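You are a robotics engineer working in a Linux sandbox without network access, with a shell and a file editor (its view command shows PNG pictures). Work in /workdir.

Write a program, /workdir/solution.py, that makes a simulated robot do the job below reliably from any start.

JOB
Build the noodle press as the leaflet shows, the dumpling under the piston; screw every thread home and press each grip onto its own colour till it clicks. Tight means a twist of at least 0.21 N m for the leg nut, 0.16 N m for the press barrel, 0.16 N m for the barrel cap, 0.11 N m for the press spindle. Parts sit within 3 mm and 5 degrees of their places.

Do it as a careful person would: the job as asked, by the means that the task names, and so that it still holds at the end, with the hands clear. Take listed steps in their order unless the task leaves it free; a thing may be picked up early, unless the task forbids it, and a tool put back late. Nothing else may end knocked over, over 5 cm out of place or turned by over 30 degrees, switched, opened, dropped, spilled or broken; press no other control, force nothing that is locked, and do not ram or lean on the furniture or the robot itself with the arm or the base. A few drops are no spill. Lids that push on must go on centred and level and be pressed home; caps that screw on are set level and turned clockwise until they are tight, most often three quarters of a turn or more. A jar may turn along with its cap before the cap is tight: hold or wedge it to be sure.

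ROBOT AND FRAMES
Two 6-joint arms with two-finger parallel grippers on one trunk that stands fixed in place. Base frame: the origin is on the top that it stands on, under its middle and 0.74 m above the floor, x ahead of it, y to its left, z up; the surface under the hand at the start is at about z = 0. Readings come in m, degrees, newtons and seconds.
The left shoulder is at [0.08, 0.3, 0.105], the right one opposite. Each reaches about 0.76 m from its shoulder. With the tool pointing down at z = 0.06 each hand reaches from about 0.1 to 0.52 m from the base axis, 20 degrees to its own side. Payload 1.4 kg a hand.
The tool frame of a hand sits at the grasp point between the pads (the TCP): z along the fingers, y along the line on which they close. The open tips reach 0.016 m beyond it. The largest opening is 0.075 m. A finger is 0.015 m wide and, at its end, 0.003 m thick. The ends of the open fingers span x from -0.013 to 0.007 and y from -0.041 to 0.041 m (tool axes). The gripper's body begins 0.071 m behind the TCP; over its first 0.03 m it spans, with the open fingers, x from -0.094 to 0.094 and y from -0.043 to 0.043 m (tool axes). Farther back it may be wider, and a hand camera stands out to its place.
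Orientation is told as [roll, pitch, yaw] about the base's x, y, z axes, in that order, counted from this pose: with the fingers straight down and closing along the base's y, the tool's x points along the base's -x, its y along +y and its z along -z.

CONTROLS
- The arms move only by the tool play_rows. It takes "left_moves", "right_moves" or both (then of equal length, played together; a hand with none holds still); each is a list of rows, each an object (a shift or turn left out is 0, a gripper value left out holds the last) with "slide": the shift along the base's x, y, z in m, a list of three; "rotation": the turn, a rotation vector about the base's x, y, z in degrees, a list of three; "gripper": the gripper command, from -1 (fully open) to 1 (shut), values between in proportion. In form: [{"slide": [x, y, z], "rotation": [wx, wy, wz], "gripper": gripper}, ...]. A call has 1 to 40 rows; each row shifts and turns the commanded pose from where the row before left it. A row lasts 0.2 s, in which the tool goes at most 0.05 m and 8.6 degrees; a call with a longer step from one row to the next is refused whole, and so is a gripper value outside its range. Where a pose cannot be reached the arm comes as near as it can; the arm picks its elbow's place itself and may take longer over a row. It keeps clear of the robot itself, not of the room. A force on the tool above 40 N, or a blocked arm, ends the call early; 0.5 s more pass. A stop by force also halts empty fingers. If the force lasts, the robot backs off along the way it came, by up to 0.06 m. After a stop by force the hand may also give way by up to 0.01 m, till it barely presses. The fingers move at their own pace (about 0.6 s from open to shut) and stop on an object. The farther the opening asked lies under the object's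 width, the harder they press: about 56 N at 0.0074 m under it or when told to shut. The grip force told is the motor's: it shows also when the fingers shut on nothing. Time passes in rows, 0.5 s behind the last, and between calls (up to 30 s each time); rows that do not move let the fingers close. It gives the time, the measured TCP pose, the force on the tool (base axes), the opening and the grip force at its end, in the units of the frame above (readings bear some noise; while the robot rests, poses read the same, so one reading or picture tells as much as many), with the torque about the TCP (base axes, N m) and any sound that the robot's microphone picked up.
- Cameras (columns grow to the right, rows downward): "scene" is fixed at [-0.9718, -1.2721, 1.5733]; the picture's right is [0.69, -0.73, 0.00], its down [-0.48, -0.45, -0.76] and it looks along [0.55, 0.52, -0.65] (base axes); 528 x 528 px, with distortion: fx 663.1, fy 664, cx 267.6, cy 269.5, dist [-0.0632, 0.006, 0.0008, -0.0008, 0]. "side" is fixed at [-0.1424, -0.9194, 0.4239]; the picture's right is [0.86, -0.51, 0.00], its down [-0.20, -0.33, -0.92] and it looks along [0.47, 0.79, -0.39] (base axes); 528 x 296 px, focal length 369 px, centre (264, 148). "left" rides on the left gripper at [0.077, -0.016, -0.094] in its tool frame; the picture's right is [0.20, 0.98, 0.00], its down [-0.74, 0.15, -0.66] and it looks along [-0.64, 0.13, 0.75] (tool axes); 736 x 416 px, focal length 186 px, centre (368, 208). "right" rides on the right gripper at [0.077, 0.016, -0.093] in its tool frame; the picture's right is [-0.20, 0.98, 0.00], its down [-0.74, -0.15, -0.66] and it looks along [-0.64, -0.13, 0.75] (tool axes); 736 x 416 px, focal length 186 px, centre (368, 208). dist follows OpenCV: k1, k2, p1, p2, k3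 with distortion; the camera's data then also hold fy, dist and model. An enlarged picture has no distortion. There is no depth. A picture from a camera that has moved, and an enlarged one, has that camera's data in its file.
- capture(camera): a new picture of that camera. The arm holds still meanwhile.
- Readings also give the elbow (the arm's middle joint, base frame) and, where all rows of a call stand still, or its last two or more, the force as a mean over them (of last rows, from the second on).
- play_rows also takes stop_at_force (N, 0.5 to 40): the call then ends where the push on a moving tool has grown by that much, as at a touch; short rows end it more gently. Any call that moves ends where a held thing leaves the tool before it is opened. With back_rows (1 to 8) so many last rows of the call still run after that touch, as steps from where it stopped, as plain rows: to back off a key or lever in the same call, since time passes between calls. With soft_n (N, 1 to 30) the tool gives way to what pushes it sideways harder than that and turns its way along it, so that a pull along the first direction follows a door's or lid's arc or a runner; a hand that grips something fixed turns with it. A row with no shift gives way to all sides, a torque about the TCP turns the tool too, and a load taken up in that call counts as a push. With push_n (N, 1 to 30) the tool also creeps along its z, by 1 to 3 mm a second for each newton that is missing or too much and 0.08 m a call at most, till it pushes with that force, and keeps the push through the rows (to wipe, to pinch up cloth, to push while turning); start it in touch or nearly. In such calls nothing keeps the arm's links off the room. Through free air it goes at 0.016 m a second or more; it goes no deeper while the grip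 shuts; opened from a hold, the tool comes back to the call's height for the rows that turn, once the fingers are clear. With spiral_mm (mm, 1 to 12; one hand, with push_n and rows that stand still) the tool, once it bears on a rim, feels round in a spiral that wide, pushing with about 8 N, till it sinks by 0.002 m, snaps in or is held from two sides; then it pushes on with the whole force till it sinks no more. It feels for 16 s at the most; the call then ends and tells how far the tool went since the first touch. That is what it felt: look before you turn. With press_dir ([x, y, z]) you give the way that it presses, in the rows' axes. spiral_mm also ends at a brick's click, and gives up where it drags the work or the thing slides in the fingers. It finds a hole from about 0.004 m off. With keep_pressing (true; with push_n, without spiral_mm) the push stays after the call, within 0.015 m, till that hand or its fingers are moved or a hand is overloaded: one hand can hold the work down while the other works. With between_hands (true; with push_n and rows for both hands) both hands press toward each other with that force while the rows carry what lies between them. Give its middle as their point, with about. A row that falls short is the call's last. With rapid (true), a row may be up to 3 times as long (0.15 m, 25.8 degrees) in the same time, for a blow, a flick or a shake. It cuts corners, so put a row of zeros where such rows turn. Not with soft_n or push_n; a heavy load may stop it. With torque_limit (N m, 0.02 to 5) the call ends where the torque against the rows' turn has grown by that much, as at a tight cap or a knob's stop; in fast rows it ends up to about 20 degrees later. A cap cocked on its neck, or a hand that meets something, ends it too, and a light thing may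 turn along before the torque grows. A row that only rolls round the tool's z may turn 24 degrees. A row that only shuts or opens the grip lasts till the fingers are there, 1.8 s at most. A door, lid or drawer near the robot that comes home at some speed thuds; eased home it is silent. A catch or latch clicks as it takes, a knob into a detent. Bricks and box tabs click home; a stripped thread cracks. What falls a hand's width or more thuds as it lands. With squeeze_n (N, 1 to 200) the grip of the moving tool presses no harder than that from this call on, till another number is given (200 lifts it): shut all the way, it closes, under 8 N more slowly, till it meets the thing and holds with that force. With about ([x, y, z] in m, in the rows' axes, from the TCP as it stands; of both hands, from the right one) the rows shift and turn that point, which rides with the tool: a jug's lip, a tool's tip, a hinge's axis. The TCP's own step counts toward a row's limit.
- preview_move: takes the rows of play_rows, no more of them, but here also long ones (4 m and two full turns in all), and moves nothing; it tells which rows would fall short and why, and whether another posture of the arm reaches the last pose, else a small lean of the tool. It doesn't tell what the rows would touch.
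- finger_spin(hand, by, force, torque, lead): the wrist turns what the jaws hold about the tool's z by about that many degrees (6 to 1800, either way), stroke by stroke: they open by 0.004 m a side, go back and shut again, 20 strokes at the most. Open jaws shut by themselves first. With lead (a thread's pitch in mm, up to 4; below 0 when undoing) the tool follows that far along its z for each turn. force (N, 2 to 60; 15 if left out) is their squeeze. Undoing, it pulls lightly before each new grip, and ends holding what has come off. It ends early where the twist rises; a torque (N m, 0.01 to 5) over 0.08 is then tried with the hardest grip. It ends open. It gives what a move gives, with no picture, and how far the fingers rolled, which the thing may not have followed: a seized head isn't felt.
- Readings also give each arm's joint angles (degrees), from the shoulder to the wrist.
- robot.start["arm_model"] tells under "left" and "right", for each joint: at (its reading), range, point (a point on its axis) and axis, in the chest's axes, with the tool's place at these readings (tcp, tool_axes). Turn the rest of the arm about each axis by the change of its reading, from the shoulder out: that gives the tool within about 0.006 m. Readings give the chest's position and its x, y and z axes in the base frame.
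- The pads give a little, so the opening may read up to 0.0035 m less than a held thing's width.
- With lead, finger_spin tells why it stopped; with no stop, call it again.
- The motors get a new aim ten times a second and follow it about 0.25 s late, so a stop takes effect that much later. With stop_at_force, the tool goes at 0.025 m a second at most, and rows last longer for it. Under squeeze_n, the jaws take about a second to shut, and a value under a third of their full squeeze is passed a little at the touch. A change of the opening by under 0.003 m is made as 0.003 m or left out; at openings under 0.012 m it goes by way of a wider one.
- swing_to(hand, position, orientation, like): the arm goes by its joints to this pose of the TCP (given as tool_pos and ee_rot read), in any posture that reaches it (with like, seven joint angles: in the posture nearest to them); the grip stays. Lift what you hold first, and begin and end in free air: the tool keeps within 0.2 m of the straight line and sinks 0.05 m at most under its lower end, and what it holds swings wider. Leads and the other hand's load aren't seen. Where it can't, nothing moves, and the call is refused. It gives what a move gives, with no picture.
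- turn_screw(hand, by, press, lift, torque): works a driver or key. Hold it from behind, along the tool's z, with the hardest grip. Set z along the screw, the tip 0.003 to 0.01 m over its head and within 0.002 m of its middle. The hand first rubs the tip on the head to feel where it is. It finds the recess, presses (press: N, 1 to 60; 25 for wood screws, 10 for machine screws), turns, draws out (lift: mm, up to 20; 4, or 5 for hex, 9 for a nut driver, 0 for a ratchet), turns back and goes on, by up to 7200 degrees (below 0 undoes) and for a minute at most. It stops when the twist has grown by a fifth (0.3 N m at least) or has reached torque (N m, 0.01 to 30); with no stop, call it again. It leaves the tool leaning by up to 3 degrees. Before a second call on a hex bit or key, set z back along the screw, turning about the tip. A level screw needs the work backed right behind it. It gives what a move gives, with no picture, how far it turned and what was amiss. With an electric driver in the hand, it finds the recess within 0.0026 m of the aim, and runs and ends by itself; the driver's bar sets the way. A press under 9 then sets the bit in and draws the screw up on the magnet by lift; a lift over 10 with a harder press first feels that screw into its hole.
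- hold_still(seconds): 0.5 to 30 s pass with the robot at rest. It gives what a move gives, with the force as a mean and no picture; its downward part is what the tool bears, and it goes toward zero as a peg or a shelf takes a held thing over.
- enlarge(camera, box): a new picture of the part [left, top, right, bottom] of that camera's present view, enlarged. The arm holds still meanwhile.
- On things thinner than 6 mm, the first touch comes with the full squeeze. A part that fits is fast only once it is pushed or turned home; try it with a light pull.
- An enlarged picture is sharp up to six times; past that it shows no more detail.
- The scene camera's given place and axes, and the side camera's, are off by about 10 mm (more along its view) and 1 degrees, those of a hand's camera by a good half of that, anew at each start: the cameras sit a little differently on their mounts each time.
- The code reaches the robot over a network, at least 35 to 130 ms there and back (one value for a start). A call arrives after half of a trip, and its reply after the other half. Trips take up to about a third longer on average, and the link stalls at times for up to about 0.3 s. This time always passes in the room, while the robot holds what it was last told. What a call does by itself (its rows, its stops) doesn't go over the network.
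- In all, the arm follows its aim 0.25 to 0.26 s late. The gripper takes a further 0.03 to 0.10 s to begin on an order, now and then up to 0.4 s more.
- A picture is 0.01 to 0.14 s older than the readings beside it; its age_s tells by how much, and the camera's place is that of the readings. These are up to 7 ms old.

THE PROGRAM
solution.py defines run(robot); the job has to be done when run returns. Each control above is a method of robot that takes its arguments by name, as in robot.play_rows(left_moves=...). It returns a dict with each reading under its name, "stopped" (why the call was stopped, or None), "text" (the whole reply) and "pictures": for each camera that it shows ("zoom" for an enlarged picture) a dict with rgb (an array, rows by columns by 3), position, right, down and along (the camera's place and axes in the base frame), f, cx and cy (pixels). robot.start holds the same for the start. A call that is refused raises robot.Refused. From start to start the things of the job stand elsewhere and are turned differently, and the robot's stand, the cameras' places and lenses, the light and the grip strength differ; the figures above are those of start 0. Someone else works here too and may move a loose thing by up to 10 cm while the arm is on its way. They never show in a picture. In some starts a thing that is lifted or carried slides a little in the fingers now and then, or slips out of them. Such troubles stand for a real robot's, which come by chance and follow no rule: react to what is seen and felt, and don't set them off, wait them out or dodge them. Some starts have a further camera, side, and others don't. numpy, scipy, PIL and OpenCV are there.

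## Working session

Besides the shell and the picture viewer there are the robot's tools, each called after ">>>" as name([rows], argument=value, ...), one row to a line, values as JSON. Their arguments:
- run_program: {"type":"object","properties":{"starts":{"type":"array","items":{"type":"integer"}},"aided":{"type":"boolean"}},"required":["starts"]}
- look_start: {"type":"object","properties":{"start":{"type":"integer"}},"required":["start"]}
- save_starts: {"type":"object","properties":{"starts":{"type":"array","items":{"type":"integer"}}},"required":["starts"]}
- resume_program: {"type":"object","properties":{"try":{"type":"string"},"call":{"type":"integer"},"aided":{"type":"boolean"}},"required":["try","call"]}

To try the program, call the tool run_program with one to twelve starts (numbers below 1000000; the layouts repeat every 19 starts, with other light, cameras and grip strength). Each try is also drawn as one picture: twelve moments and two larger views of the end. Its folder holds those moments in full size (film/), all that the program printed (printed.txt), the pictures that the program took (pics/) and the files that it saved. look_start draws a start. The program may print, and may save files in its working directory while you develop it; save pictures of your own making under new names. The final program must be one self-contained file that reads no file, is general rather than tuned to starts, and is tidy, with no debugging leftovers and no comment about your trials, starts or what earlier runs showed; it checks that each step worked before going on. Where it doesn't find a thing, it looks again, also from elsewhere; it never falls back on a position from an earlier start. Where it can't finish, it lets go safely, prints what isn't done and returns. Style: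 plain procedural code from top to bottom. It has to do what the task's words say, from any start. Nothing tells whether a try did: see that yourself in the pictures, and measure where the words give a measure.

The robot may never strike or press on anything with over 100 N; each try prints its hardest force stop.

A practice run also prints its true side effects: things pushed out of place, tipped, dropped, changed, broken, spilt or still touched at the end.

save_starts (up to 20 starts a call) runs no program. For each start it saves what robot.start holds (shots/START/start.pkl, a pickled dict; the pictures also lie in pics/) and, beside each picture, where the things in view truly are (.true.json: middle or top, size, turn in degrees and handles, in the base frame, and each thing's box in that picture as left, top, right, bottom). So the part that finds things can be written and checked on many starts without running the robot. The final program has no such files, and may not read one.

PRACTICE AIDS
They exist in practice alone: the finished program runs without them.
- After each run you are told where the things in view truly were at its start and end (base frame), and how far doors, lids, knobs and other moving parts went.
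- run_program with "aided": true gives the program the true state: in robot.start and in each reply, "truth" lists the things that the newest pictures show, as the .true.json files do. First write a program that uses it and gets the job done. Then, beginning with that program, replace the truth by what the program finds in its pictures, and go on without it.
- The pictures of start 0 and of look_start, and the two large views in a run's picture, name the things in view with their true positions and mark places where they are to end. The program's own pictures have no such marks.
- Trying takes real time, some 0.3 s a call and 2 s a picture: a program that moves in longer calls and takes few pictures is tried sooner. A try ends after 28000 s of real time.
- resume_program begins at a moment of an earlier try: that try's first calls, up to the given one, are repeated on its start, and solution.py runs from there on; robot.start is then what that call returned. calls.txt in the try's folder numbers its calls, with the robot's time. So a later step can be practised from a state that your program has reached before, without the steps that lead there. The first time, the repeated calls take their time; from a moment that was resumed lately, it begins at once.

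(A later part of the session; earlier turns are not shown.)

```bash
cd /workdir && cat src/p1_arm.py src/p2_shapes.py src/p3_belief.py
```

```text
"""Builds the noodle press of the leaflet with two arms and their hand cameras.

One Kalman filter holds the arms' calibration and the pose of every part. It is fed by
fitting the parts' edges in the hand cameras' pictures. Lengths are in m, angles in radians.
"""

import re

import cv2
import numpy as np
from scipy.spatial import ConvexHull
from scipy.spatial.transform import Rotation

DEG = np.pi / 180
MM = 0.001
UP = np.array([0.0, 0.0, 1.0])
SIDES = ("left", "right")
OTHER = {"left": "right", "right": "left"}
chance = np.random.default_rng(1)


# ---------------------------------------------------------------- poses

def turn(vector):
    return Rotation.from_rotvec(vector).as_matrix()


def turn_vector(axes):
    return Rotation.from_matrix(axes).as_rotvec()


def pose(position=(0, 0, 0), axes=np.eye(3)):
    position = np.asarray(position, float)
    frame = np.zeros(np.broadcast_shapes(position.shape[:-1], axes.shape[:-2]) + (4, 4))
    frame[..., :3, :3], frame[..., :3, 3], frame[..., 3, 3] = axes, position, 1
    return frame


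def spin(axis, angle):
    """The turn about the x, y or z axis (0, 1, 2) as a pose."""
    frame = np.zeros(np.shape(angle) + (4, 4)) + np.eye(4)
    a, b = (axis + 1) % 3, (axis + 2) % 3
    frame[..., a, a] = frame[..., b, b] = np.cos(angle)
    frame[..., b, a], frame[..., a, b] = np.sin(angle), -np.sin(angle)
    return frame


def raised(height):
    return pose(np.multiply.outer(height, UP))


def inverse(frame):
    axes = np.swapaxes(frame[..., :3, :3], -1, -2)
    return pose(-(axes @ frame[..., :3, 3:])[..., 0], axes)


def apply(frame, points):
    points = np.asarray(points, float)
    shift = frame[..., None, :3, 3] if points.ndim > 1 else frame[..., :3, 3]
    return points @ np.swapaxes(frame[..., :3, :3], -1, -2) + shift


def nudge(twist):
    return pose(twist[..., :3], turn(twist[..., 3:]))


def twist_of(frame):
    return np.concatenate([frame[..., :3, 3], turn_vector(frame[..., :3, :3])], axis=-1)


def adjoint(frame):
    """Carries a small motion given in the frame's own axes over to its parent's."""
    result = np.zeros((6, 6))
    result[:3, :3] = result[3:, 3:] = frame[:3, :3]
    result[:3, 3:] = np.cross(frame[:3, 3], frame[:3, :3].T).T
    return result


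def between(first, last, shares):
    """Poses on the straight way from one pose to another."""
    return first @ nudge(np.multiply.outer(shares, twist_of(inverse(first) @ last)))


def length(vectors):
    return np.linalg.norm(vectors, axis=-1)


def lean(frame):
    return np.arccos(np.clip(frame[..., 2, 2], -1, 1))


def heading(frame):
    return np.arctan2(frame[..., 1, 0], frame[..., 0, 0])


# ---------------------------------------------------------------- the arms as they are drawn

ROOT = {"left": np.array([0.06, 0.3, 0.105]), "right": np.array([0.06, -0.3, 0.105])}
LINKS = np.array([[0, 0, 0], [0.02, 0, 0], [0, 0, 0.264], [0.245, 0, 0.06], [0, 0, -0.074], [0, 0, 0]])
LINK_MASS = np.array([0, 1.4, 0.95, 0.4, 0.35, 0.6])
LINK_MIDDLE = np.array([[0, 0, 0], [0, 0, 0.132], [0.13, 0, 0.05], [0, 0, -0.06], [0, 0, -0.01], [0, 0, -0.07]])
JOINT_AXIS = (2, 1, 1, 1, 0, 2)
JOINT_LOW = np.array([-170, -86, -86, -176, -86, -116]) * DEG
JOINT_HIGH = np.array([170, 116, 83, -3, 86, 116]) * DEG
DOWNWARD = spin(1, np.pi)
WRIST_TO_TOOL = pose([-0.044, 0, -0.1663]) @ DOWNWARD
WIDEST = 0.075


def chain(joints):
    """The six links' frames and the tool's, seen from the arm's root."""
    frames = [np.eye(4)]
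    for index in range(6):
        frames.append(frames[-1] @ pose(LINKS[index]) @ spin(JOINT_AXIS[index], joints[..., index]))
    return np.stack(frames[1:] + [frames[-1] @ WRIST_TO_TOOL], axis=-3)


def solve_chain(tool):
    """The joint angles for tool poses seen from the arm's root; NaN where they are too far."""
    wrist = tool @ inverse(WRIST_TO_TOOL)
    swing = np.arctan2(wrist[..., 1, 3], wrist[..., 0, 3])
    local = spin(2, -swing) @ wrist
    pitch = np.arctan2(local[..., 0, 2], local[..., 2, 2])
    tilt = -np.arcsin(np.clip(local[..., 1, 2], -1, 1))
    roll = np.arctan2(local[..., 1, 0], local[..., 1, 1])
    out = local[..., 0, 3] - LINKS[1, 0] - LINKS[4, 2] * np.sin(pitch)
    up = local[..., 2, 3] - LINKS[4, 2] * np.cos(pitch)
    upper, fore, span = LINKS[2, 2], length(LINKS[3]), np.hypot(out, up)
    span = np.where((span > 0.08) & (span < upper + fore - 0.004), span, np.nan)
    shoulder = np.arctan2(out, up) - np.arccos((upper**2 + span**2 - fore**2) / (2 * upper * span))
    elbow = np.arccos((span**2 - upper**2 - fore**2) / (2 * upper * fore)) - np.arctan2(LINKS[3, 0], LINKS[3, 2])
    return np.stack([swing, shoulder, elbow, pitch - shoulder - elbow, tilt, roll], axis=-1)


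def joint_room(joints):
    """How far the nearest joint is from its stop; below zero for what can't be reached."""
    return np.nan_to_num(np.minimum(joints - JOINT_LOW, JOINT_HIGH - joints).min(axis=-1), nan=-9.0)


def gravity_torques(joints):
    frames = chain(joints)[..., :6, :, :]
    middles = (frames[..., :3, :3] @ LINK_MIDDLE[..., None])[..., 0] + frames[..., :3, 3]
    torques = []
    for index, axis in enumerate(JOINT_AXIS):
        lever = LINK_MASS[index:] @ (middles[..., index:, :] - frames[..., index, None, :3, 3])
        torques.append((np.cross(lever, -9.81 * UP) * frames[..., index, :3, axis]).sum(axis=-1))
    return np.stack(torques, axis=-1)


def camera_mount(side):
    mirror = 1 if side == "left" else -1
    right, along = np.array([0.2028 * mirror, 0.9792, 0]), np.array([-0.6428, 0.1332 * mirror, 0.7544])
    axes = Rotation.from_matrix(np.c_[right, np.cross(along, right), along]).as_matrix()
    return pose([0.0775, -0.016 * mirror, -0.093], axes)


# ---------------------------------------------------------------- shapes, drawn in mm

def edge(points):
    """Samples along a line of points: rows of a place and the step to the next one."""
    points = np.asarray(points, float) * MM
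    return np.c_[(points[1:] + points[:-1]) / 2, np.diff(points, axis=0)]


def line(first, last):
    return edge(np.linspace(first, last, 2 + int(3 * length(np.subtract(last, first)) ** 0.5)))


def arc(radius, height, at=(0, 0), span=(0, 360)):
    count = 2 + int(5 * (radius * (span[1] - span[0]) * DEG) ** 0.5)
    angles = np.linspace(*span, count) * DEG
    radius = radius / np.cos((angles[1] - angles[0]) / 2)
    return edge(np.c_[at[0] + radius * np.cos(angles), at[1] + radius * np.sin(angles), np.full(count, height)])


def oblong(half_x, half_y, height, at=(0, 0)):
    return [(at[0] + a * half_x, at[1] + b * half_y, height) for a, b in ((1, 1), (-1, 1), (-1, -1), (1, -1))]


def ring_of(corners):
    return [line(a, b) for a, b in zip(corners, corners[1:] + corners[:1])]


def turned(profile, rims=(), walls=(), at=(0, 0)):
    """A round piece from its (radius, height) profile; its rims and the walls above some show as edges."""
    skins = [np.array([*at, *a, *b]) * MM for a, b in zip(profile, profile[1:])]
    angles = np.arange(0, 360, 22.5) * DEG
    hull = [(at[0] + r * np.cos(a), at[1] + r * np.sin(a), z) for r, z in profile for a in angles]
    return {"skins": skins, "walls": [skins[index] for index in walls], "hulls": [np.array(hull) * MM],
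            "edges": [arc(*profile[index], at) for index in rims]}


def solid(corners):
    return {"solids": [np.array(corners) * MM], "hulls": [np.array(corners) * MM]}


def block(half_x, half_y, bottom, top, at=(0, 0), shown=""):
    low, high = oblong(half_x, half_y, bottom, at), oblong(half_x, half_y, top, at)
    edges = {"top": ring_of(high), "bottom": ring_of(low), "sides": [line(a, b) for a, b in zip(low, high)]}
    return solid(low + high) | {"edges": [one for word in shown.split() for one in edges[word]]}


def three_times(*pieces):
    """The pieces, drawn along x, once for each leg of the press."""
    copies = []
    for frame in spin(2, LEG_ANGLES):
        for piece in pieces:
            copy = {key: [apply(frame, one) for one in piece.get(key, [])] for key in ("solids", "hulls")}
            copy["edges"] = [np.c_[apply(frame, one[:, :3]), apply(frame, one[:, 3:])] for one in piece.get("edges", [])]
            copy["skins"] = [np.r_[frame[:2, :2] @ one[:2], one[2:]] for one in piece.get("skins", [])]
            copies.append(copy)
    return copies


def faces_of(corners):
    return np.unique(ConvexHull(corners).equations.round(6), axis=0)


def shape(colour, repeats, *pieces):
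    """A part of that colour which looks the same so many times in a turn about its z; 0 if it is round."""
    model = {key: [one for piece in pieces for one in piece.get(key, [])]
             for key in ("edges", "walls", "skins", "solids", "hulls")}
    corners = np.unique(np.vstack(model["hulls"]).round(5), axis=0)
    middle = (corners.min(axis=0) + corners.max(axis=0)) / 2
    return model | {"colour": colour, "repeats": repeats, "corners": corners, "middle": middle,
                    "radius": length(corners - middle).max(), "girth": length(corners[:, :2]).max(),
                    "skins": np.reshape(model["skins"], (-1, 6)), "solids": [faces_of(one) for one in model["solids"]]}


def grip_shape(colour):
    return shape(colour, 0, turned([(4.3, 20), (4.3, 0), (10.3, 0), (10.3, 26), (8.2, 28), (0, 28)], (1, 2, 3, 4), (2,)))


def dumpling_shape(radius, bottom, top):
    """Its edges are too soft to show, but for its outline and its flat ends."""
    profile = [(0, bottom), (radius - 4.5, bottom), (radius, 8), (radius, 28), (radius - 4.5, top), (0, top)]
    return shape("pale", 0, turned(profile, (1, 2, 3, 4), (1, 2, 3))) | {"soft": True}


LEG_ANGLES = np.array([90, 210, 330]) * DEG
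RACK_SLOTS = (79, 29, -21, -81)
PIN_X = {"red": -42.5, "green": 42.5}
SHAPES = {
    "base": shape(
        "dark", 3,
        turned([(100, 0), (100, 12), (98.5, 14), (47, 14), (46, 17.5), (42.5, 17.5), (42, 14), (0, 14)], (0, 2, 5)),
        *three_times(block(11.4, 11.4, 14, 36, (80, 0), "top sides"), {"edges": ring_of(oblong(7.3, 7.3, 36, (80, 0)))})),
    "dish": shape("pale", 0, turned([(0, 0), (38, 0), (55.7, 28), (36, 2), (0, 2)], (1, 2), (1,))),
    "leg": shape(
        "pale", 4, block(7, 7, 0, 70.4, shown="top sides"), turned([(4, 70.4), (4, 95), (3, 96), (0, 96)], (2,), (0,))),
    "plate": shape(
        "red", 3,
        turned([(20.7, 0), (39, 0), (39, 10), (31.3, 10), (31.3, 17), (27.6, 17), (27.6, 10), (20.7, 10), (20.7, 0)], (4, 5)),
        *three_times(
            block(23.5, 13, 0, 10, (56.5, 0)), turned([(13, 0), (13, 10), (5, 10), (5, 0), (13, 0)], (2,), at=(80, 0)),
            {"edges": [one for z in (0, 10) for one in (
                arc(13, z, (80, 0), (-90, 90)), arc(39, z, span=(23, 97)),
                line((38, 13, z), (80, 13, z)), line((38, -13, z), (80, -13, z)))]})),
    "nut": shape("brass", 0, turned([(4.2, 0), (9, 0), (9, 4), (13.8, 4), (13.8, 13.7), (4.2, 14), (4.2, 0)], (3, 4, 5), (3,))),
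    "die": shape("pale", 0, turned([(0, 0), (27, 0), (27, 15), (24.5, 15), (24.5, 3), (0, 3)], (1, 2, 3), (1,))),
    "barrel": shape("brass", 0, turned(
        [(31.5, 0), (35.6, 0), (35.6, 17.1), (27.5, 19.1), (27.5, 78), (24.7, 78), (24.7, 15), (31.5, 15), (31.5, 0)],
        (1, 2, 3, 4, 5), (1, 3))),
    "dumpling": dumpling_shape(21, 0, 36),
    "squeezed dumpling": dumpling_shape(19, 0, 37),
    "piston": shape(
        "pale", 0, turned([(0, 0), (24, 0), (24, 10), (8, 10), (8, 29), (7, 30), (0, 30)], (1, 2, 5), (1, 3))),
    "cap": shape("brass", 0, turned(
        [(28, 0), (31, 0), (31, 13), (15.6, 13), (15.6, 27), (6.2, 27), (6.2, 10), (28, 10), (28, 0)], (1, 2, 4, 5), (1, 3))),
    "spindle": shape(
        "pale", 1, block(52.3, 7.8, 53.5, 60.5, shown="top bottom"), turned([(0, 0), (4.8, 0), (5.9, 1.5), (5.9, 54)], (1,), (2,)),
        *[turned([(7.3, 60.5), (7.3, 62), (3.8, 62), (3.8, 79.3), (0, 79.3)], (1, 3), (2,), (x, 0)) for x in PIN_X.values()]),
    "red grip": grip_shape("red"),
    "green grip": grip_shape("green"),
    "rack": shape(
        "brown", 2, block(30, 105, 0, 6, shown="top"), *[block(15.5, 15.5, 6, 28, (0, y), "top") for y in RACK_SLOTS]),
    "leaflet": shape(
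        "pale", 1, solid([(x, y, z) for y in (-213, 213) for x, z in ((0, 0), (157, 266), (190, 0))]),
        {"edges": ring_of([(0, -213, 3), (0, 213, 3), (157, 213, 266), (157, -213, 266)])}),
    "pole": shape("dark", 0, turned([(47, 0), (47, 90), (22, 110), (22, 380), (80, 420), (80, 600)])),
    "mount": shape("dark", 2, block(39, 103, 0, 10)),
}
FINGER = faces_of(np.array(
    [(x, y, z) for x, z, thick in ((7.5, 16, 3), (-7, 16, 3), (-62, -40, 18), (-62, -60, 24), (7.5, -60, 24))
     for y in (0, thick)]) * MM)


def finger_balls():
    """Balls (x, y, z, radius) that fill the finger on the tool's +y side when the hand is shut."""
    balls = []
    for z, radius in ((14, 2), (9, 2.3), (3, 3), (-5, 4), (-15, 5.5), (-28, 8), (-44, 11)):
        back = z - 21 + 1.3 * radius
        balls += [(x, radius, z, radius) for x in np.linspace(7 - radius, back, 3 + int((7 - back) / (3 * radius)))]
    return np.array(balls + [(x, 12, -58, 13) for x in (-4, -30, -56, -82)]) * MM


FINGER_BALLS = finger_balls()
PALM_BALLS = np.array([(x, y, -75, 16) for x in (-82, -57, -32, -7) for y in (-29, 0, 29)]
                      + [(-44, 0, z, 36) for z in (-105, -135, -165)] + [(-78, 0, -98, 20)]) * MM
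CAMERA_BALLS = np.array([(10, 0, -118, 16), (45, 0, -115, 16), (85, -16, -108, 20), (85, 16, -108, 20)]) * MM
ARM_BALLS = {
    0: np.array([(0, 0, -60, 55), (10, 0, 0, 55)]) * MM,
    1: np.array([(0, 0, z, 42) for z in (70, 120, 170, 220, 264)]) * MM,
    2: np.array([(20, 0, 50, 42)] + [(x, 0, 60, 36) for x in (70, 115, 160, 205, 245)]) * MM,
    3: np.array([(0, 0, -40, 42), (20, 0, -74, 42), (-20, 0, -74, 42)]) * MM,
}


def hand_balls(gap):
    finger = FINGER_BALLS + [0, gap / 2, 0, 0]
    return np.vstack([finger, finger * [1, -1, 1, 1], PALM_BALLS, CAMERA_BALLS])


def moved_balls(frames, balls):
    centres = apply(frames, balls[:, :3])
    return np.concatenate([centres, np.broadcast_to(balls[:, 3:], centres.shape[:-1] + (1,))], axis=-1)


def distance_to(model, points):
    """From points in a part's frame to its surface."""
    nearest = np.full(len(points), 9.0)
    for faces in model["solids"]:
        nearest = np.minimum(nearest, (points @ faces[:, :3].T + faces[:, 3]).max(axis=1))
    for x, y, r0, z0, r1, z1 in model["skins"]:
        r, z = np.hypot(points[:, 0] - x, points[:, 1] - y) - r0, points[:, 2] - z0
        share = np.clip((r * (r1 - r0) + z * (z1 - z0)) / ((r1 - r0) ** 2 + (z1 - z0) ** 2), 0, 1)
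        nearest = np.minimum(nearest, np.hypot(r - share * (r1 - r0), z - share * (z1 - z0)))
    return nearest


def behind_solid(faces, eye, rays, ends, swell=-0.2 * MM):
    slopes = rays @ faces[:, :3].T + 1e-12
    crossings = (swell - faces[:, 3] - faces[:, :3] @ eye) / slopes
    entry = np.where(slopes < 0, crossings, 0).max(axis=1)
    return entry < np.minimum(np.where(slopes > 0, crossings, 9).min(axis=1), ends)


def behind_part(model, eye, points):
    """Which points a part hides from the eye, all in the part's frame."""
    rays = points - eye
    ends = 1 - 1.2 * MM / length(rays)
    hidden = np.zeros(len(points), bool)
    for faces in model["solids"]:
        hidden |= behind_solid(faces, eye, rays, ends)
    with np.errstate(all="ignore"):
        for x, y, r0, z0, r1, z1 in model["skins"]:
            start = eye - [x, y, 0]
            if z0 == z1:
                share = (z0 - start[2]) / rays[:, 2]
                r = length(start[:2] + share[:, None] * rays[:, :2])
                hidden |= (share > 0) & (share < ends) & (r >= min(r0, r1)) & (r < max(r0, r1) - 0.2 * MM)
                continue
            slope = (r1 - r0) / (z1 - z0)
            r = r0 - 0.2 * MM + slope * (start[2] - z0)
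            a = rays[:, 0] ** 2 + rays[:, 1] ** 2 - (slope * rays[:, 2]) ** 2
            b = rays[:, :2] @ start[:2] - r * slope * rays[:, 2]
            root = np.sqrt(b * b - a * (start[:2] @ start[:2] - r * r))
            for share in ((-b - root) / a, (-b + root) / a):
                z = start[2] + share * rays[:, 2]
                hidden |= (share > 0) & (share < ends) & (z > min(z0, z1)) & (z < max(z0, z1))
    return hidden


def behind_balls(balls, eye, points):
    rays, offsets = points - eye, balls[:, :3] - eye
    along = rays @ offsets.T / length(rays)[:, None]
    across = length(offsets) ** 2 - along**2
    return ((along > 0) & (along < length(rays)[:, None]) & (across < balls[:, 3] ** 2)).any(axis=1)


def outline(model, eye):
    """The edge samples of a part as seen from the eye, and the number of the edge that each lies on."""
    edges = list(model["edges"])
    for x, y, r0, z0, r1, z1 in model["walls"]:
        cosine = (r0 + (r1 - r0) / (z1 - z0) * (eye[2] - z0)) / np.hypot(eye[0] - x, eye[1] - y)
        if abs(cosine) < 0.999:
            for angle in np.arctan2(eye[1] - y, eye[0] - x) + np.arccos(cosine) * np.array([-1, 1]):
                ends = [np.array([x + r * np.cos(angle), y + r * np.sin(angle), z]) / MM for r, z in ((r0, z0), (r1, z1))]
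                edges.append(line(*ends))
    return np.vstack(edges), np.repeat(np.arange(len(edges)), [len(one) for one in edges])


# ---------------------------------------------------------------- what is believed

SLOTS = 36
DRIFT = np.array([0.45 * MM] * 3 + [0.1 * DEG] * 3)
FIXED = np.full(6, 1e-6)
belief = {"value": {}, "parent": {}, "slot": {}, "cover": np.zeros((6 * SLOTS, 6 * SLOTS))}
parts = {}
arms = {side: {} for side in SIDES}


def spread(sideways, upward, tilt, yaw):
    """Standard deviations of a pose along and about its own axes, given in mm and degrees."""
    return np.array([sideways * MM, sideways * MM, upward * MM, tilt * DEG, tilt * DEG, yaw * DEG])


def slot(name):
    first = 6 * belief["slot"].setdefault(name, len(belief["slot"]))
    return slice(first, first + 6)


def believe(name, value, deviations, parent=None):
    """Sets a pose, or six numbers, afresh."""
    belief["value"][name], belief["parent"][name] = value, parent
    cover, own = belief["cover"], slot(name)
    cover[own, :] = cover[:, own] = 0
    cover[own, own] = np.diag(np.square(deviations))


def doubt(name, deviations, axes=np.eye(3)):
    """Allows for a part having moved by about so much along and about axes given in its own frame."""
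    turning = adjoint(pose(axes=axes))
    belief["cover"][slot(name), slot(name)] += turning @ np.diag(np.square(deviations)) @ turning.T


def doubt_arm(side):
    """Forgets an arm's calibration, but for its joints' offsets as a first guess."""
    unknown = {
        "root": (pose(ROOT[side]), spread(8, 6, 0.6, 1)),
        "offsets": (belief["value"].get(side + " offsets", np.zeros(6)) * [0, 0, 0, 1, 1, 0], np.array([1, 1, 1.5, 3, 3, 3]) * DEG),
        "sag": (np.array([0, 0.05, 0.05, 0.4, 0.4, 0]) * DEG, np.array([0, 0.06, 0.08, 0.3, 0.3, 0.3]) * DEG),
        "play": (np.zeros(6), np.array([0.05, 0.1, 0.1, 0.1, 0.1, 0.1]) * DEG),
        "drift": (np.eye(4), DRIFT),
        "camera": (camera_mount(side), spread(4, 4, 0.5, 0.5)),
    }
    for key, (value, deviations) in unknown.items():
        believe(f"{side} {key}", value, deviations, side if key == "camera" else None)


def note_joints(side, joints):
    """The part of the arm's error that no model explains is renewed as the arm moves."""
    arm, own = arms[side], slot(side + " drift")
    step = joints - arm.get("joints", joints)
    kept = np.exp(-length(step) / 0.7)
    belief["value"][side + " drift"] = nudge(kept * twist_of(belief["value"][side + " drift"]))
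    belief["cover"][own, :] *= kept
    belief["cover"][:, own] *= kept
    doubt(side + " drift", DRIFT * np.sqrt(1 - kept**2))
    arm["joints"], arm["slack"] = joints, np.clip(arm.get("slack", 0) + step / (0.15 * DEG), -1, 1)


def error_terms(side, joints):
    torques = gravity_torques(joints)
    loaded = np.where([0, 1, 1, 1, 1, 0], np.tanh(torques / 0.05), arms[side]["slack"])
    return {"offsets": np.ones(6), "sag": torques, "play": loaded}


def joint_errors(side, joints):
    return sum(belief["value"][f"{side} {key}"] * term for key, term in error_terms(side, joints).items())


def true_chain(side, joints):
    """Where the links and the tool truly are when the joints read so."""
    frames = belief["value"][side + " root"] @ chain(joints + joint_errors(side, joints))
    frames[..., 6, :, :] = frames[..., 6, :, :] @ belief["value"][side + " drift"]
    return frames


def joints_for(side, tool):
    """The joint readings at which the tool is truly at these poses."""
    value = belief["value"]
    joints = solve_chain(inverse(value[side + " root"]) @ tool @ inverse(value[side + " drift"]))
    outward = joints[..., :1] * np.sign(ROOT[side][1])
    return np.where(outward < 140 * DEG, joints - joint_errors(side, joints - joint_errors(side, joints)), np.nan)


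def where(name):
    """The pose of a part, a camera or (by its side) a tool in the world, whose z is 0 on the table."""
    if name is None:
        return np.eye(4)
    if name in SIDES:
        return true_chain(name, arms[name]["joints"])[6]
    return where(belief["parent"][name]) @ belief["value"][name]


def sensitivity(name):
    """How that pose moves in the world with each number of the belief."""
    result = np.zeros((6, 6 * SLOTS))
    if name in SIDES:
        joints = arms[name]["joints"]
        frames = true_chain(name, joints)
        axes = np.array([adjoint(frame)[:, 3 + axis] for frame, axis in zip(frames, JOINT_AXIS)]).T
        for key, term in error_terms(name, joints).items():
            result[:, slot(f"{name} {key}")] = axes * term
        result[:, slot(name + " root")] = adjoint(belief["value"][name + " root"])
        result[:, slot(name + " drift")] = adjoint(frames[6])
    elif name is not None:
        result = sensitivity(belief["parent"][name])
        result[:, slot(name)] = adjoint(where(name))
    return result


def relative_sensitivity(name, reference):
    return adjoint(inverse(where(name))) @ (sensitivity(name) - sensitivity(reference))


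def deviations_of(name, reference=None):
    rows = relative_sensitivity(name, reference)
    return np.sqrt(np.abs(np.diag(rows @ belief["cover"] @ rows.T)))


def absorb(rows, root, found, left_over):
    """Takes in that a pose, whose spread was root @ root.T, is at root @ found with a spread left over."""
    gain = np.linalg.solve(root, rows @ belief["cover"]).T
    belief["cover"] -= gain @ (np.eye(len(found)) - left_over) @ gain.T
    change = gain @ found
    for name, value in belief["value"].items():
        belief["value"][name] = value + change[slot(name)] if value.ndim == 1 else value @ nudge(change[slot(name)])


def constrain(name, reference, wanted, deviations):
    """Takes in that a part is at about this pose in the frame of the reference."""
    rows = relative_sensitivity(name, reference)
    root = np.linalg.cholesky(rows @ belief["cover"] @ rows.T + np.diag(np.square(deviations)))
    miss = twist_of(inverse(where(name)) @ where(reference) @ wanted)
    absorb(rows, root, np.linalg.solve(root, miss), np.zeros((6, 6)))


def attach(name, parent):
    """From now on the part moves with this parent."""
    change = np.eye(6 * SLOTS)
    change[slot(name)] = relative_sensitivity(name, parent)
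    belief["value"][name], belief["parent"][name] = inverse(where(parent)) @ where(name), parent
    belief["cover"] = change @ belief["cover"] @ change.T


def kind_of(name):
    return name.rstrip(" 123")


def add_part(name, frame, deviations, parent=None):
    parts[name] = SHAPES[kind_of(name)]
    believe(name, frame, deviations, parent)


def middle_of(name):
    return apply(where(name), parts[name]["middle"])


def arm_balls(side, joints, gap, links=(0, 1, 2, 3)):
    frames = true_chain(side, joints)
    balls = [moved_balls(frames[..., 6, :, :], hand_balls(gap))]
    return np.concatenate(balls + [moved_balls(frames[..., link, :, :], ARM_BALLS[link]) for link in links], axis=-2)
```

```bash
cd /workdir && cat src/p4_sight.py src/p5_motion.py
```

```text
# ---------------------------------------------------------------- fitting parts to pictures

EDGE_WAYS = 8


def hues(rgb):
    """For each pixel: how much redder than green, greener than blue and how bright it is."""
    red, green, blue = np.moveaxis(np.log(cv2.GaussianBlur(rgb, (0, 0), 0.8).astype(np.float32) + 6), -1, 0)
    return np.dstack([red - green, green - blue, (red + green + blue) / 3])


def colour_masks(rgb, table):
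    warm, yellow, bright = np.moveaxis(hues(rgb) - table, -1, 0)
    red, green = (warm > 0.35) & (yellow < 0.08), warm < -0.3
    brown = (warm > 0.3) & (yellow < 1.3 * warm) & ~red
    brass = (yellow > 0.4) & ~brown & ~green
    strong = red | green | brown | brass
    dark = (bright < -0.7) & (yellow < 0) & ~strong
    return {"red": red, "green": green, "brown": brown, "brass": brass, "dark": dark, "warm": red | brown | brass,
            "pale": ((yellow < -0.08) | dark | (bright > 0.3)) & ~strong, "shiny": red | brown | brass | (bright < -1.2)}


def prepare(side, shot):
    """A picture with its colours and, for each direction, the distance from every pixel to an edge that runs so."""
    image = cv2.GaussianBlur(np.log(shot["rgb"].astype(np.float32) + 25), (0, 0), 0.8)
    dx, dy = (cv2.Sobel(image, cv2.CV_32F, *order, scale=1 / 8) for order in ((1, 0), (0, 1)))
    xx, xy, yy = ((a * b).mean(axis=2) for a, b in ((dx, dx), (dx, dy), (dy, dy)))
    strength, angle = np.sqrt(xx + yy), 0.5 * np.arctan2(2 * xy, xx - yy)
    faint = max(0.012, 2.5 * np.median(strength))
    gradient = [(1000 * strength * f(angle)).astype(np.int16) for f in (np.cos, np.sin)]
    edges = cv2.Canny(*gradient, 1000 * faint, 1500 * faint, L2gradient=True) > 0
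    distances = []
    for way in np.arange(EDGE_WAYS) * np.pi / EDGE_WAYS:
        runs_so = edges & (np.cos(2 * (angle - way)) > 0.7)
        distances.append(cv2.distanceTransform((~runs_so).astype(np.uint8), cv2.DIST_L2, 3))
    return {"side": side, "rgb": shot["rgb"], "image": image, "faint": faint, "distances": np.array(distances),
            "f": shot["f"], "centre": np.array([shot["cx"], shot["cy"]]) - 0.5, "size": np.array(image.shape[1::-1]),
            "masks": colour_masks(shot["rgb"], arms[side]["table"])}


def pixels_of(picture, seen):
    """Where points given in the camera's frame show."""
    return picture["f"] * seen[..., :2] / np.maximum(seen[..., 2:], 1e-3) + picture["centre"]


def inside(picture, pixels, border=3):
    return ((pixels > border) & (pixels < picture["size"] - 1 - border)).all(axis=-1)


def hidden_by_robot(side, eye, points):
    hidden = np.zeros(len(points), bool)
    for arm in SIDES:
        balls = arm_balls(arm, arms[arm]["joints"], arms[arm]["gap"])[2 * len(FINGER_BALLS):]
        hidden |= behind_balls(balls[length(balls[:, :3] - eye) > balls[:, 3] + 0.03], eye, points)
        for mirror in (1, -1):
            into = pose([0, -arms[arm]["gap"] / 2, 0]) @ np.diag([1, mirror, 1, 1]) @ inverse(where(arm))
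            start = apply(into, eye)
            hidden |= behind_solid(FINGER, start, apply(into, points) - start, 0.995, 1.0 * MM)
    return hidden


def hidden_by_parts(eye, points, skip=()):
    hidden = np.zeros(len(points), bool)
    for name, model in parts.items():
        frame = where(name)
        ball = np.r_[apply(frame, model["middle"]), model["radius"]]
        behind = behind_balls(ball[None], eye, eye + 9 * (points - eye)) & ~hidden
        if name not in skip and behind.any():
            hidden[behind] = behind_part(model, apply(inverse(frame), eye), apply(inverse(frame), points[behind]))
    return hidden


def visible_edges(name, picture):
    frame, camera = where(name), where(picture["side"] + " camera")
    samples, numbers = outline(parts[name], apply(inverse(frame), camera[:3, 3]))
    points = apply(frame, samples[:, :3])
    pixels = pixels_of(picture, apply(inverse(camera), points))
    shown = inside(picture, pixels)
    if parts[name].get("soft") and shown.any():
        sides = ConvexHull(pixels).equations
        outermost = (pixels @ sides[:, :2].T + sides[:, 2]).max(axis=1) > -0.005 * np.ptp(pixels, axis=0).max()
        shown &= outermost | (np.abs(samples[:, 2] - parts[name]["middle"][2]) > 17.9 * MM)
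    if shown.any():
        shown[shown] = ~(hidden_by_robot(picture["side"], camera[:3, 3], points[shown])
                         | hidden_by_parts(camera[:3, 3], points[shown]))
    return samples[shown], np.unique(numbers[shown], return_inverse=True)[1]


def project_edges(picture, frame, samples):
    """The samples' pixels, normals, spacing, pixels a metre, and how they move along the normals with the pose."""
    seen, steps = apply(frame, samples[:, :3]), samples[:, 3:] @ frame[:3, :3].T
    slants, scale = seen[:, :2] / seen[:, 2:], picture["f"] / seen[:, 2]
    steps = (steps[:, :2] - slants * steps[:, 2:]) * scale[:, None]
    spacing = length(steps) + 1e-9
    normals = np.c_[-steps[:, 1], steps[:, 0]] / spacing[:, None]
    pushes = (np.c_[normals, -(normals * slants).sum(axis=1)] * scale[:, None]) @ frame[:3, :3]
    return pixels_of(picture, seen), normals, spacing, scale, np.c_[pushes, np.cross(samples[:, :3], pushes)]


def spots_of(picture, pixels):
    spots = np.clip(np.round(pixels).astype(int), 0, picture["size"] - 1)
    return spots[..., 1], spots[..., 0]


def colour_distances(picture, colour):
    """How far each pixel lies off that colour; pale things mirror the room, so any colour may be theirs."""
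    if colour == "pale":
        return np.zeros(picture["size"][::-1], np.float32)
    mask = picture["masks"][{"green": "green", "dark": "pale", "brass": "shiny"}.get(colour, "warm")]
    return np.maximum(cv2.distanceTransform((~mask).astype(np.uint8), cv2.DIST_L2, 3) - 2, 0)


def edge_distances(picture, pixels, normals, off_colour):
    ways = np.round(np.arctan2(normals[:, 1], normals[:, 0]) * EDGE_WAYS / np.pi).astype(int) % EDGE_WAYS
    spots = spots_of(picture, pixels)
    return np.where(inside(picture, pixels, 0), picture["distances"][(ways, *spots)] + off_colour[spots], 99)


def nearest_edges(picture, pixels, normals, width):
    """The offset along each normal to the likeliest edge, and that edge's strength."""
    offsets = np.arange(-int(2.5 * width) - 3, int(2.5 * width) + 4)
    profiles = 0
    for aside in (-1.2, 0, 1.2):
        spots = (pixels + aside * normals[:, ::-1] * [1, -1])[:, None] + offsets[:, None] * normals[:, None]
        profiles = profiles + cv2.remap(picture["image"], spots.astype(np.float32), None, cv2.INTER_LINEAR,
                                        borderMode=cv2.BORDER_REPLICATE) / 3
    slopes = np.sqrt((((profiles[:, 2:] - profiles[:, :-2]) / 2) ** 2).mean(axis=2))
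    before, peak, after = slopes[:, :-2], slopes[:, 1:-1], slopes[:, 2:]
    real = (peak >= before) & (peak > after) & (peak > 0.7 * picture["faint"])
    scores = real * np.minimum(peak, 0.08) ** 0.7 * np.exp(-0.5 * (offsets[2:-2] / width) ** 2)
    best = np.arange(len(pixels)), scores.argmax(axis=1)
    shift = 0.5 * (before - after)[best] / np.minimum((before - 2 * peak + after)[best], -1e-9)
    return offsets[2:-2][best[1]] + np.clip(shift, -0.5, 0.5), (peak * real)[best]


def search_edges(picture, frame, samples, root, off_colour):
    """The pose, as a multiple of its spread, that lays most samples on edges."""
    samples = samples[::1 + len(samples) // 160]
    _, normals, spacing, scale, moves = project_edges(picture, frame, samples)
    weights = np.minimum(spacing, 6) / np.minimum(spacing, 6).sum()
    finest = max(1.0, 0.15 * MM * scale.mean())
    best, width = np.zeros(6), 1.5 * np.eye(6)
    for _ in range(12):
        reach = np.sqrt(weights @ length(moves @ root @ width) ** 2)
        if reach < finest:
            break
        tries = best + np.vstack([np.zeros(6), chance.normal(size=(500, 6))]) @ width.T
        pixels = pixels_of(picture, apply(frame @ nudge(tries @ root.T), samples[:, :3]))
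        near = max(finest, reach / 6)
        scores = 1 / (1 + (edge_distances(picture, pixels, normals, off_colour) / near) ** 2) @ weights
        scores -= 0.5 * (off_colour[spots_of(picture, pixels)] > near) @ weights + 0.004 * length(tries) ** 2
        elite = tries[np.argsort(-scores)[:20]]
        best = elite[0]
        width = np.linalg.cholesky(0.7 * np.cov(elite.T) + 0.08 * width @ width.T)
    return best


def fit(name, picture):
    """Fits a part's edges to the picture within its present doubt; None where too little of it shows."""
    camera = picture["side"] + " camera"
    samples, numbers = visible_edges(name, picture)
    if len(samples) < 20:
        return None
    frame, rows = inverse(where(camera)) @ where(name), relative_sensitivity(name, camera)
    if np.minimum(project_edges(picture, frame, samples)[2], 6).sum() < 50:
        return None
    blur = (0.8 if parts[name].get("soft") else 0.05) * MM + 0.1 * length(frame[:3, 3]) / picture["f"]
    floor = np.repeat([blur, blur / parts[name]["radius"]], 3)
    depth = np.r_[inverse(frame)[:3, 3] - parts[name]["middle"], 0, 0, 0] * 0.25 * MM / parts[name]["girth"]
    root = np.linalg.cholesky(rows @ belief["cover"] @ rows.T + np.diag(floor**2) + np.outer(depth, depth))
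    off_colour = colour_distances(picture, parts[name]["colour"])
    found = np.r_[search_edges(picture, frame, samples, root, off_colour), np.zeros(numbers.max() + 1)]
    for width in (3.0, 2.2, 1.7, 1.3, 1.3):
        pixels, normals, spacing, scale, moves = project_edges(picture, frame @ nudge(root @ found[:6]), samples)
        near = max(1.0, 0.17 * MM * scale.mean())
        offsets, strengths = nearest_edges(picture, pixels, normals, width * near)
        strengths *= off_colour[spots_of(picture, pixels + offsets[:, None] * normals)] < near
        biases = np.eye(numbers.max() + 1)[numbers] * (0.15 * MM * scale + 0.1)[:, None]
        misses = offsets - biases @ found[6:]
        shown = np.minimum(spacing, 6) * inside(picture, pixels)
        weights = shown / 6 * np.minimum(strengths / 0.05, 1) / (1 + (misses / (0.5 * width * near)) ** 2) ** 2
        design = np.c_[moves @ root, biases]
        weighted = design.T * weights / (0.6 * near) ** 2
        cover = np.linalg.inv(weighted @ design + np.eye(len(found)))
        found = cover @ weighted @ (misses + design @ found)
    match = shown @ ((strengths > picture["faint"]) & (np.abs(offsets) < 1.2 * near)) / (shown.sum() + 1e-9)
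    return {"match": match, "surprise": length(found[:6]), "extent": shown.sum(), "change": root @ found[:6],
            "update": (rows, root, found[:6], cover[:6, :6])}


def best_fit(name, picture, tries=3):
    return max(filter(None, (fit(name, picture) for _ in range(tries))), key=lambda result: result["match"], default=None)


def fit_loosely(name, picture, deviations):
    """A fit that allows for the part having shifted on what holds it; its "loosened" tells the doubt that it needs."""
    before = belief["cover"].copy()
    doubt(name, deviations, belief["value"][name][:3, :3].T)
    result = best_fit(name, picture, 2)
    loosened, belief["cover"] = belief["cover"], before
    return result and result | {"loosened": loosened}


def shifts_of(name):
    """How a part may have moved unseen on what holds it, the likelier first."""
    if belief["parent"][name] is None:
        return [spread(3, 0.3, 0.3, 1.5)]
    slid = np.array([6 * MM, 1 * MM, 6 * MM, 1.5 * DEG, 10 * DEG, 1.5 * DEG])
    return [spread(2, 2, 2, 2)] + [slid] * (belief["parent"][name] in SIDES)


def track(name, picture):
    """Corrects the belief by one part in one picture and tells how well it matched; None if it doesn't show."""
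    unsure = deviations_of(name, picture["side"] + " camera")[:3].max() > 2 * MM
    result = best_fit(name, picture, 4 if unsure else 1)
    if result is None:
        return None
    for deviations in shifts_of(name):
        if (result["match"] < 0.6 or result["surprise"] > 4.5) and result["extent"] > 150:
            loose = fit_loosely(name, picture, deviations)
            needed = result["match"] + (0.15 if result["surprise"] < 4.5 else -0.03)
            if loose and loose["match"] > max(needed, 0.5):
                result, belief["cover"] = loose, loose["loosened"]
    if result["match"] > (0.4 if result["extent"] > 200 else 0.6) and result["surprise"] < 5.5:
        absorb(*result["update"])
    return result["match"]


def track_all(picture, first=()):
    """Tracks the named parts, then the others from the largest in the picture down."""
    eye = where(picture["side"] + " camera")[:3, 3]
    others = [name for name in parts if parts[name]["edges"] and name not in first]
    others.sort(key=lambda name: (name in ("leaflet", "rack"), length(middle_of(name) - eye) / parts[name]["radius"]))
    return {name: track(name, picture) for name in [*first, *others]}


# ---------------------------------------------------------------- moving

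TRAVEL_ROOM = 0.018
rig = {}


class Trouble(Exception):
    """A step did not go as planned."""


def read_tool(reply, side):
    axes = Rotation.from_euler("xyz", reply[side + "_ee_rot"], degrees=True).as_matrix()
    return pose(reply[side + "_tool_pos"] - ROOT[side], axes) @ DOWNWARD


def note_reading(reply):
    for side in SIDES:
        arms[side]["read"] = read_tool(reply, side)
        arms[side]["gap"] = reply[side + "_finger_gap"]
        arms[side]["grip"] = reply[side + "_finger_force"]
        arms[side]["force"] = np.array(reply[side + "_wrist_force"])
        arms[side]["twist"] = reply[side + "_ft_torque"][2]
        note_joints(side, solve_chain(arms[side]["read"]))


def order(control, **arguments):
    """Calls one of the robot's controls, and notices when a part has left a hand."""
    try:
        reply = getattr(rig["robot"], control)(**arguments)
    except rig["robot"].Refused as refusal:
        raise Trouble(str(refusal)) from None
    rig["clicked"] = rig.get("clicked") or "click" in reply["text"]
    if "left_tool_pos" in reply:
        note_reading(reply)
        for side in SIDES:
            for name in held_by(side):
                if arms[side]["gap"] < 0.35 * arms[side]["held width"]:
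                    lose(name)
                    raise Trouble("it slipped out of the hand")
    return reply


def lose(name):
    """Forgets a part, but for where it was last."""
    rig["last seen"][name] = where(name)
    del parts[name]


def held_by(side):
    return [name for name in parts if belief["parent"][name] == side]


def rows_along(tools):
    return [{"slide": (last[:3, 3] - first[:3, 3]).tolist(),
             "rotation": (turn_vector(last[:3, :3] @ first[:3, :3].T) / DEG).tolist()} for first, last in zip(tools, tools[1:])]


def rows_through(side, tools, pace):
    """Rows along a fine path of read poses, at that share of the full speed, easing in and out."""
    tools = np.concatenate([arms[side]["read"][None], tools])
    steps = twist_of(inverse(tools[:-1]) @ tools[1:])
    efforts = np.r_[0, np.cumsum(np.maximum(length(steps[:, :3]) / 0.048, length(steps[:, 3:]) / (8.3 * DEG)) + 1e-9)]
    count = int(np.ceil(efforts[-1] / pace + (1 if efforts[-1] > 0.6 * pace else 0)))
    shares = np.r_[0.5, np.ones(count - 2), 0.5] if count > 1 else np.ones(1)
    marks = np.interp(np.cumsum(shares) / shares.sum() * efforts[-1], efforts, np.arange(len(tools)))
    indices = np.minimum(marks.astype(int), len(steps) - 1)
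    return rows_along([tools[0], *tools[indices] @ nudge((marks - indices)[:, None] * steps[indices])])


def grip_row(gap):
    return {"gripper": float(np.clip(1 - 2 * gap / WIDEST, -1, 1))}


def play(side, joints, pace=1.0, rest=1, gap=None, **options):
    """Sets the fingers' gap, if given, and sends the arm through these joint readings; tells why it was stopped."""
    tools = chain(np.atleast_2d(joints))[:, 6]
    if np.isnan(tools).any():
        return "out of reach"
    rows = ([] if gap is None else [grip_row(gap)]) + rows_through(side, tools, pace) + [{"slide": [0, 0, 0]}] * rest
    for first in range(0, len(rows), 40):
        stopped = order("play_rows", **{side + "_moves": rows[first:first + 40]}, rapid=bool(pace > 1), **options)["stopped"]
        if stopped:
            return stopped
    return None


def slide_to(side, tool, pace=0.5, **options):
    """Takes the tool straight to a true pose."""
    return play(side, joints_for(side, between(where(side), tool, np.linspace(0, 1, 13)[1:])), pace, **options)


def read_way(side, way):
    """A true direction as the arm's readings count it."""
    here, there = chain(joints_for(side, pose(np.outer([0, 0.004], way)) @ where(side)))[:, 6, :3, 3]
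    return np.nan_to_num((there - here) / length(there - here), nan=0.0).tolist()


def push(side, way, force, seconds, **options):
    """Feels its way along a direction till it bears with that force."""
    rows = [{"slide": [0, 0, 0]}] * min(40, round(seconds / 0.2))
    return order("play_rows", **{side + "_moves": rows}, push_n=force, press_dir=read_way(side, way), **options)


def set_gap(side, gap, **options):
    return order("play_rows", **{side + "_moves": [grip_row(gap)]}, **options)


def clearance(side, joints, gap, load=None, skip=()):
    """The least distance between the arm, with a load of balls in its tool's frame, and anything else."""
    reachable = joint_room(joints) > 0
    result = np.full(reachable.shape, -1.0)
    if not reachable.any():
        return result
    balls = arm_balls(side, joints[reachable], gap, links=(3, 2, 1))
    hand = len(hand_balls(gap))
    if load is not None:
        balls = np.concatenate([moved_balls(true_chain(side, joints[reachable])[:, 6], load), balls], axis=1)
        hand += len(load)
    centres, radii = balls[..., :3], balls[..., 3]
    wall = where("leaflet")[0, 3] + 0.19 if "leaflet" in parts else 0.45 + 0.55 * centres[..., 2]
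    gaps = np.minimum(centres[..., 2] - rig["floor"], wall - centres[..., 0])
    for name, model in parts.items():
        if name not in skip and belief["parent"][name] != side:
            frame = where(name)
            near = length(centres - apply(frame, model["middle"])) < model["radius"] + radii + 0.035
            if near.any():
                gaps[near] = np.minimum(gaps[near], distance_to(model, apply(inverse(frame), centres[near])))
    other = arm_balls(OTHER[side], arms[OTHER[side]]["joints"], arms[OTHER[side]]["gap"])
    other = other[other[:, 3] > 0.004]
    for ball in other[(length(other[:, None, :3] - centres[:, ::8].reshape(-1, 3)) < 0.2).any(axis=1)]:
        gaps = np.minimum(gaps, length(centres - ball[:3]) - ball[3] - 0.02)
    own = true_chain(side, joints[reachable])
    for link, link_balls in ((0, ARM_BALLS[0]), (1, ARM_BALLS[1][:3])):
        for ball in np.moveaxis(moved_balls(own[:, link], link_balls), 1, 0):
            gaps[:, :hand] = np.minimum(gaps[:, :hand], length(centres[:, :hand] - ball[:, None, :3]) - ball[:, 3:])
    result[reachable] = np.minimum((gaps - radii).min(axis=1), 0.035)
    return result


def refused_rows(side, joints):
    """The steps between these joint readings at which the robot, which keeps clear of itself, would fall short."""
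    tools = true_chain(side, joints)[:, 6]
    if length(tools[:, None, :2, 3] - [ROOT[side][:2], (0, 0)]).min() > 0.21:
        return []
    text = order("preview_move", **{side + "_moves": rows_along(chain(joints)[:, 6])})["text"]
    refused = re.search(r"fall short: row ([\d, ]+)", text)
    return [int(row) for row in re.findall(r"\d+", refused.group(1))] if refused else []


def permitted(side, tools, gap):
    """Whether the hand may go to these poses, as far as that can be told from where it is."""
    if length(tools[:, None, :2, 3] - [ROOT[side][:2], (0, 0)]).min() > 0.21:
        return True
    if abs(arms[side]["gap"] - gap) > 2 * MM and not held_by(side):
        set_gap(side, gap, squeeze_n=200)
    goals = joints_for(side, tools)
    rows = refused_rows(side, np.vstack([np.linspace(arms[side]["joints"], goals[0], 8), goals[1:]])) or [0]
    too_far_to_tell = rows[0] < 7 and abs(arms[side]["joints"][0] - goals[0, 0]) > 25 * DEG
    return rows[-1] < 7 or too_far_to_tell


def load_balls(name, in_hand):
    samples = np.vstack(parts[name]["edges"])[::8, :3]
    points = apply(in_hand, np.vstack([parts[name]["corners"][::2], samples]))
    return np.c_[points, np.zeros(len(points))]


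def load_of(side):
    return load_balls(held_by(side)[0], belief["value"][held_by(side)[0]]) if held_by(side) else None


def joint_line(first, last):
    return np.linspace(first, last, 2 + int(length((last - first) * [1, 1, 1, 0.6, 0.6, 0.4]) / 0.025))


def room_at(side, joints):
    """The clearance of the arm with its present grip and load."""
    return clearance(side, np.clip(joints, JOINT_LOW + 1e-3, JOINT_HIGH - 1e-3), arms[side]["gap"], load_of(side))


def way_out(side, joints):
    """Joint readings close by, with more room, that the arm can go to straight from these."""
    for _ in range(3):
        room = room_at(side, joints[None])[0]
        if room > 0.7 * TRAVEL_ROOM:
            return
        twists = chance.normal(size=(200, 6)) * [0.012, 0.008, 0.012, 0.15, 0.15, 0.05] + [0, 0, -0.022, 0, 0, 0]
        ends = joints_for(side, true_chain(side, joints)[6] @ nudge(twists))
        ends = ends[joint_room(ends) > DEG]
        rooms = room_at(side, np.linspace(joints, ends, 7)[1:])
        worth = np.where(rooms.min(axis=0) > min(room, 3 * MM) - MM, rooms[-1] + 2 * rooms.min(axis=0), -1)
        if not len(ends) or worth.max() == -1:
            return
        joints = ends[worth.argmax()]
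        yield joints


def get_clear(side):
    for joints in way_out(side, arms[side]["joints"]):
        play(side, joint_line(arms[side]["joints"], joints)[1:], 0.5, rest=0)


def free_ways(side, start, goal, detours=120):
    """Ways to the goal that touch nothing known, as their corners in joint readings, the shortest first."""
    ends = np.array([start, goal])
    slack = room_at(side, ends) - MM

    def free(first, last):
        joints = joint_line(first, last)
        needed = np.minimum(TRAVEL_ROOM, (slack + 0.03 * length(joints[:, None] - ends)).min(axis=1))
        return all((room_at(side, joints[some]) >= needed[some]).all() for some in (slice(None, None, 5), slice(None)))

    if free(start, goal):
        yield [start, goal]
    vias = chance.normal(size=(4 * detours, 6)) * [0.25, 0.35, 0.35, 0.4, 0.3, 0.3] + [0, -0.3, -0.1, 0, 0, 0]
    vias = vias * chance.uniform(0.2, 1.5, (len(vias), 1)) + start + (goal - start) * chance.uniform(-0.1, 1.1, (len(vias), 1))
    vias = vias[(joint_room(vias) > 4 * DEG) & (room_at(side, vias) > TRAVEL_ROOM + 0.005)]
    from_start, to_goal = [], []
    for via in vias[np.argsort(length(vias - start) + length(vias - goal))][:detours]:
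        leaves, arrives = free(start, via), free(via, goal)
        if leaves and arrives:
            yield [start, via, goal]
        pairs = [(via, late) for late in to_goal[-3:] if leaves] + [(early, via) for early in from_start[-3:] if arrives]
        yield from ([start, early, late, goal] for early, late in pairs if not (leaves and arrives) and free(early, late))
        from_start += [via] * leaves
        to_goal += [via] * arrives


def ways_to(side, goal):
    """The straight way if it is free, then ways that first leave and last enter any narrow place."""
    start = arms[side]["joints"]
    yield from free_ways(side, start, goal, 0)
    for _ in range(2):
        out, into = [start, *way_out(side, start)], [goal, *way_out(side, goal)]
        for _, corners in zip(range(12), free_ways(side, out[-1], into[-1])):
            yield out[:-1] + corners + into[-2::-1]


def travel(side, goal):
    """Takes the arm around all known things to these joint readings; tells whether it arrived."""
    for corners in ways_to(side, goal) if joint_room(goal) > 0 else ():
        legs = list(zip(corners, corners[1:]))
        steps = [np.linspace(*leg, 1 + min(12, 40 // len(legs)))[1:] for leg in legs]
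        if not refused_rows(side, np.vstack([corners[0], *steps])):
            stopped = any(play(side, joint_line(*leg)[1:], 0.75 if held_by(side) else 1.0, rest=0) for leg in legs)
            return not stopped and length(arms[side]["joints"] - goal) < 6 * DEG
    return False


def come_to(side, tool):
    """Travels to a true pose in a narrow place, the last of the way slowly; tells whether it arrived."""
    goal = joints_for(side, tool)
    way = [goal, *way_out(side, goal)] if joint_room(goal) > 0 else [goal]
    return travel(side, way.pop()) and not any(
        play(side, joint_line(arms[side]["joints"], joints)[1:], 0.4, rest=0) for joints in way[::-1])
```

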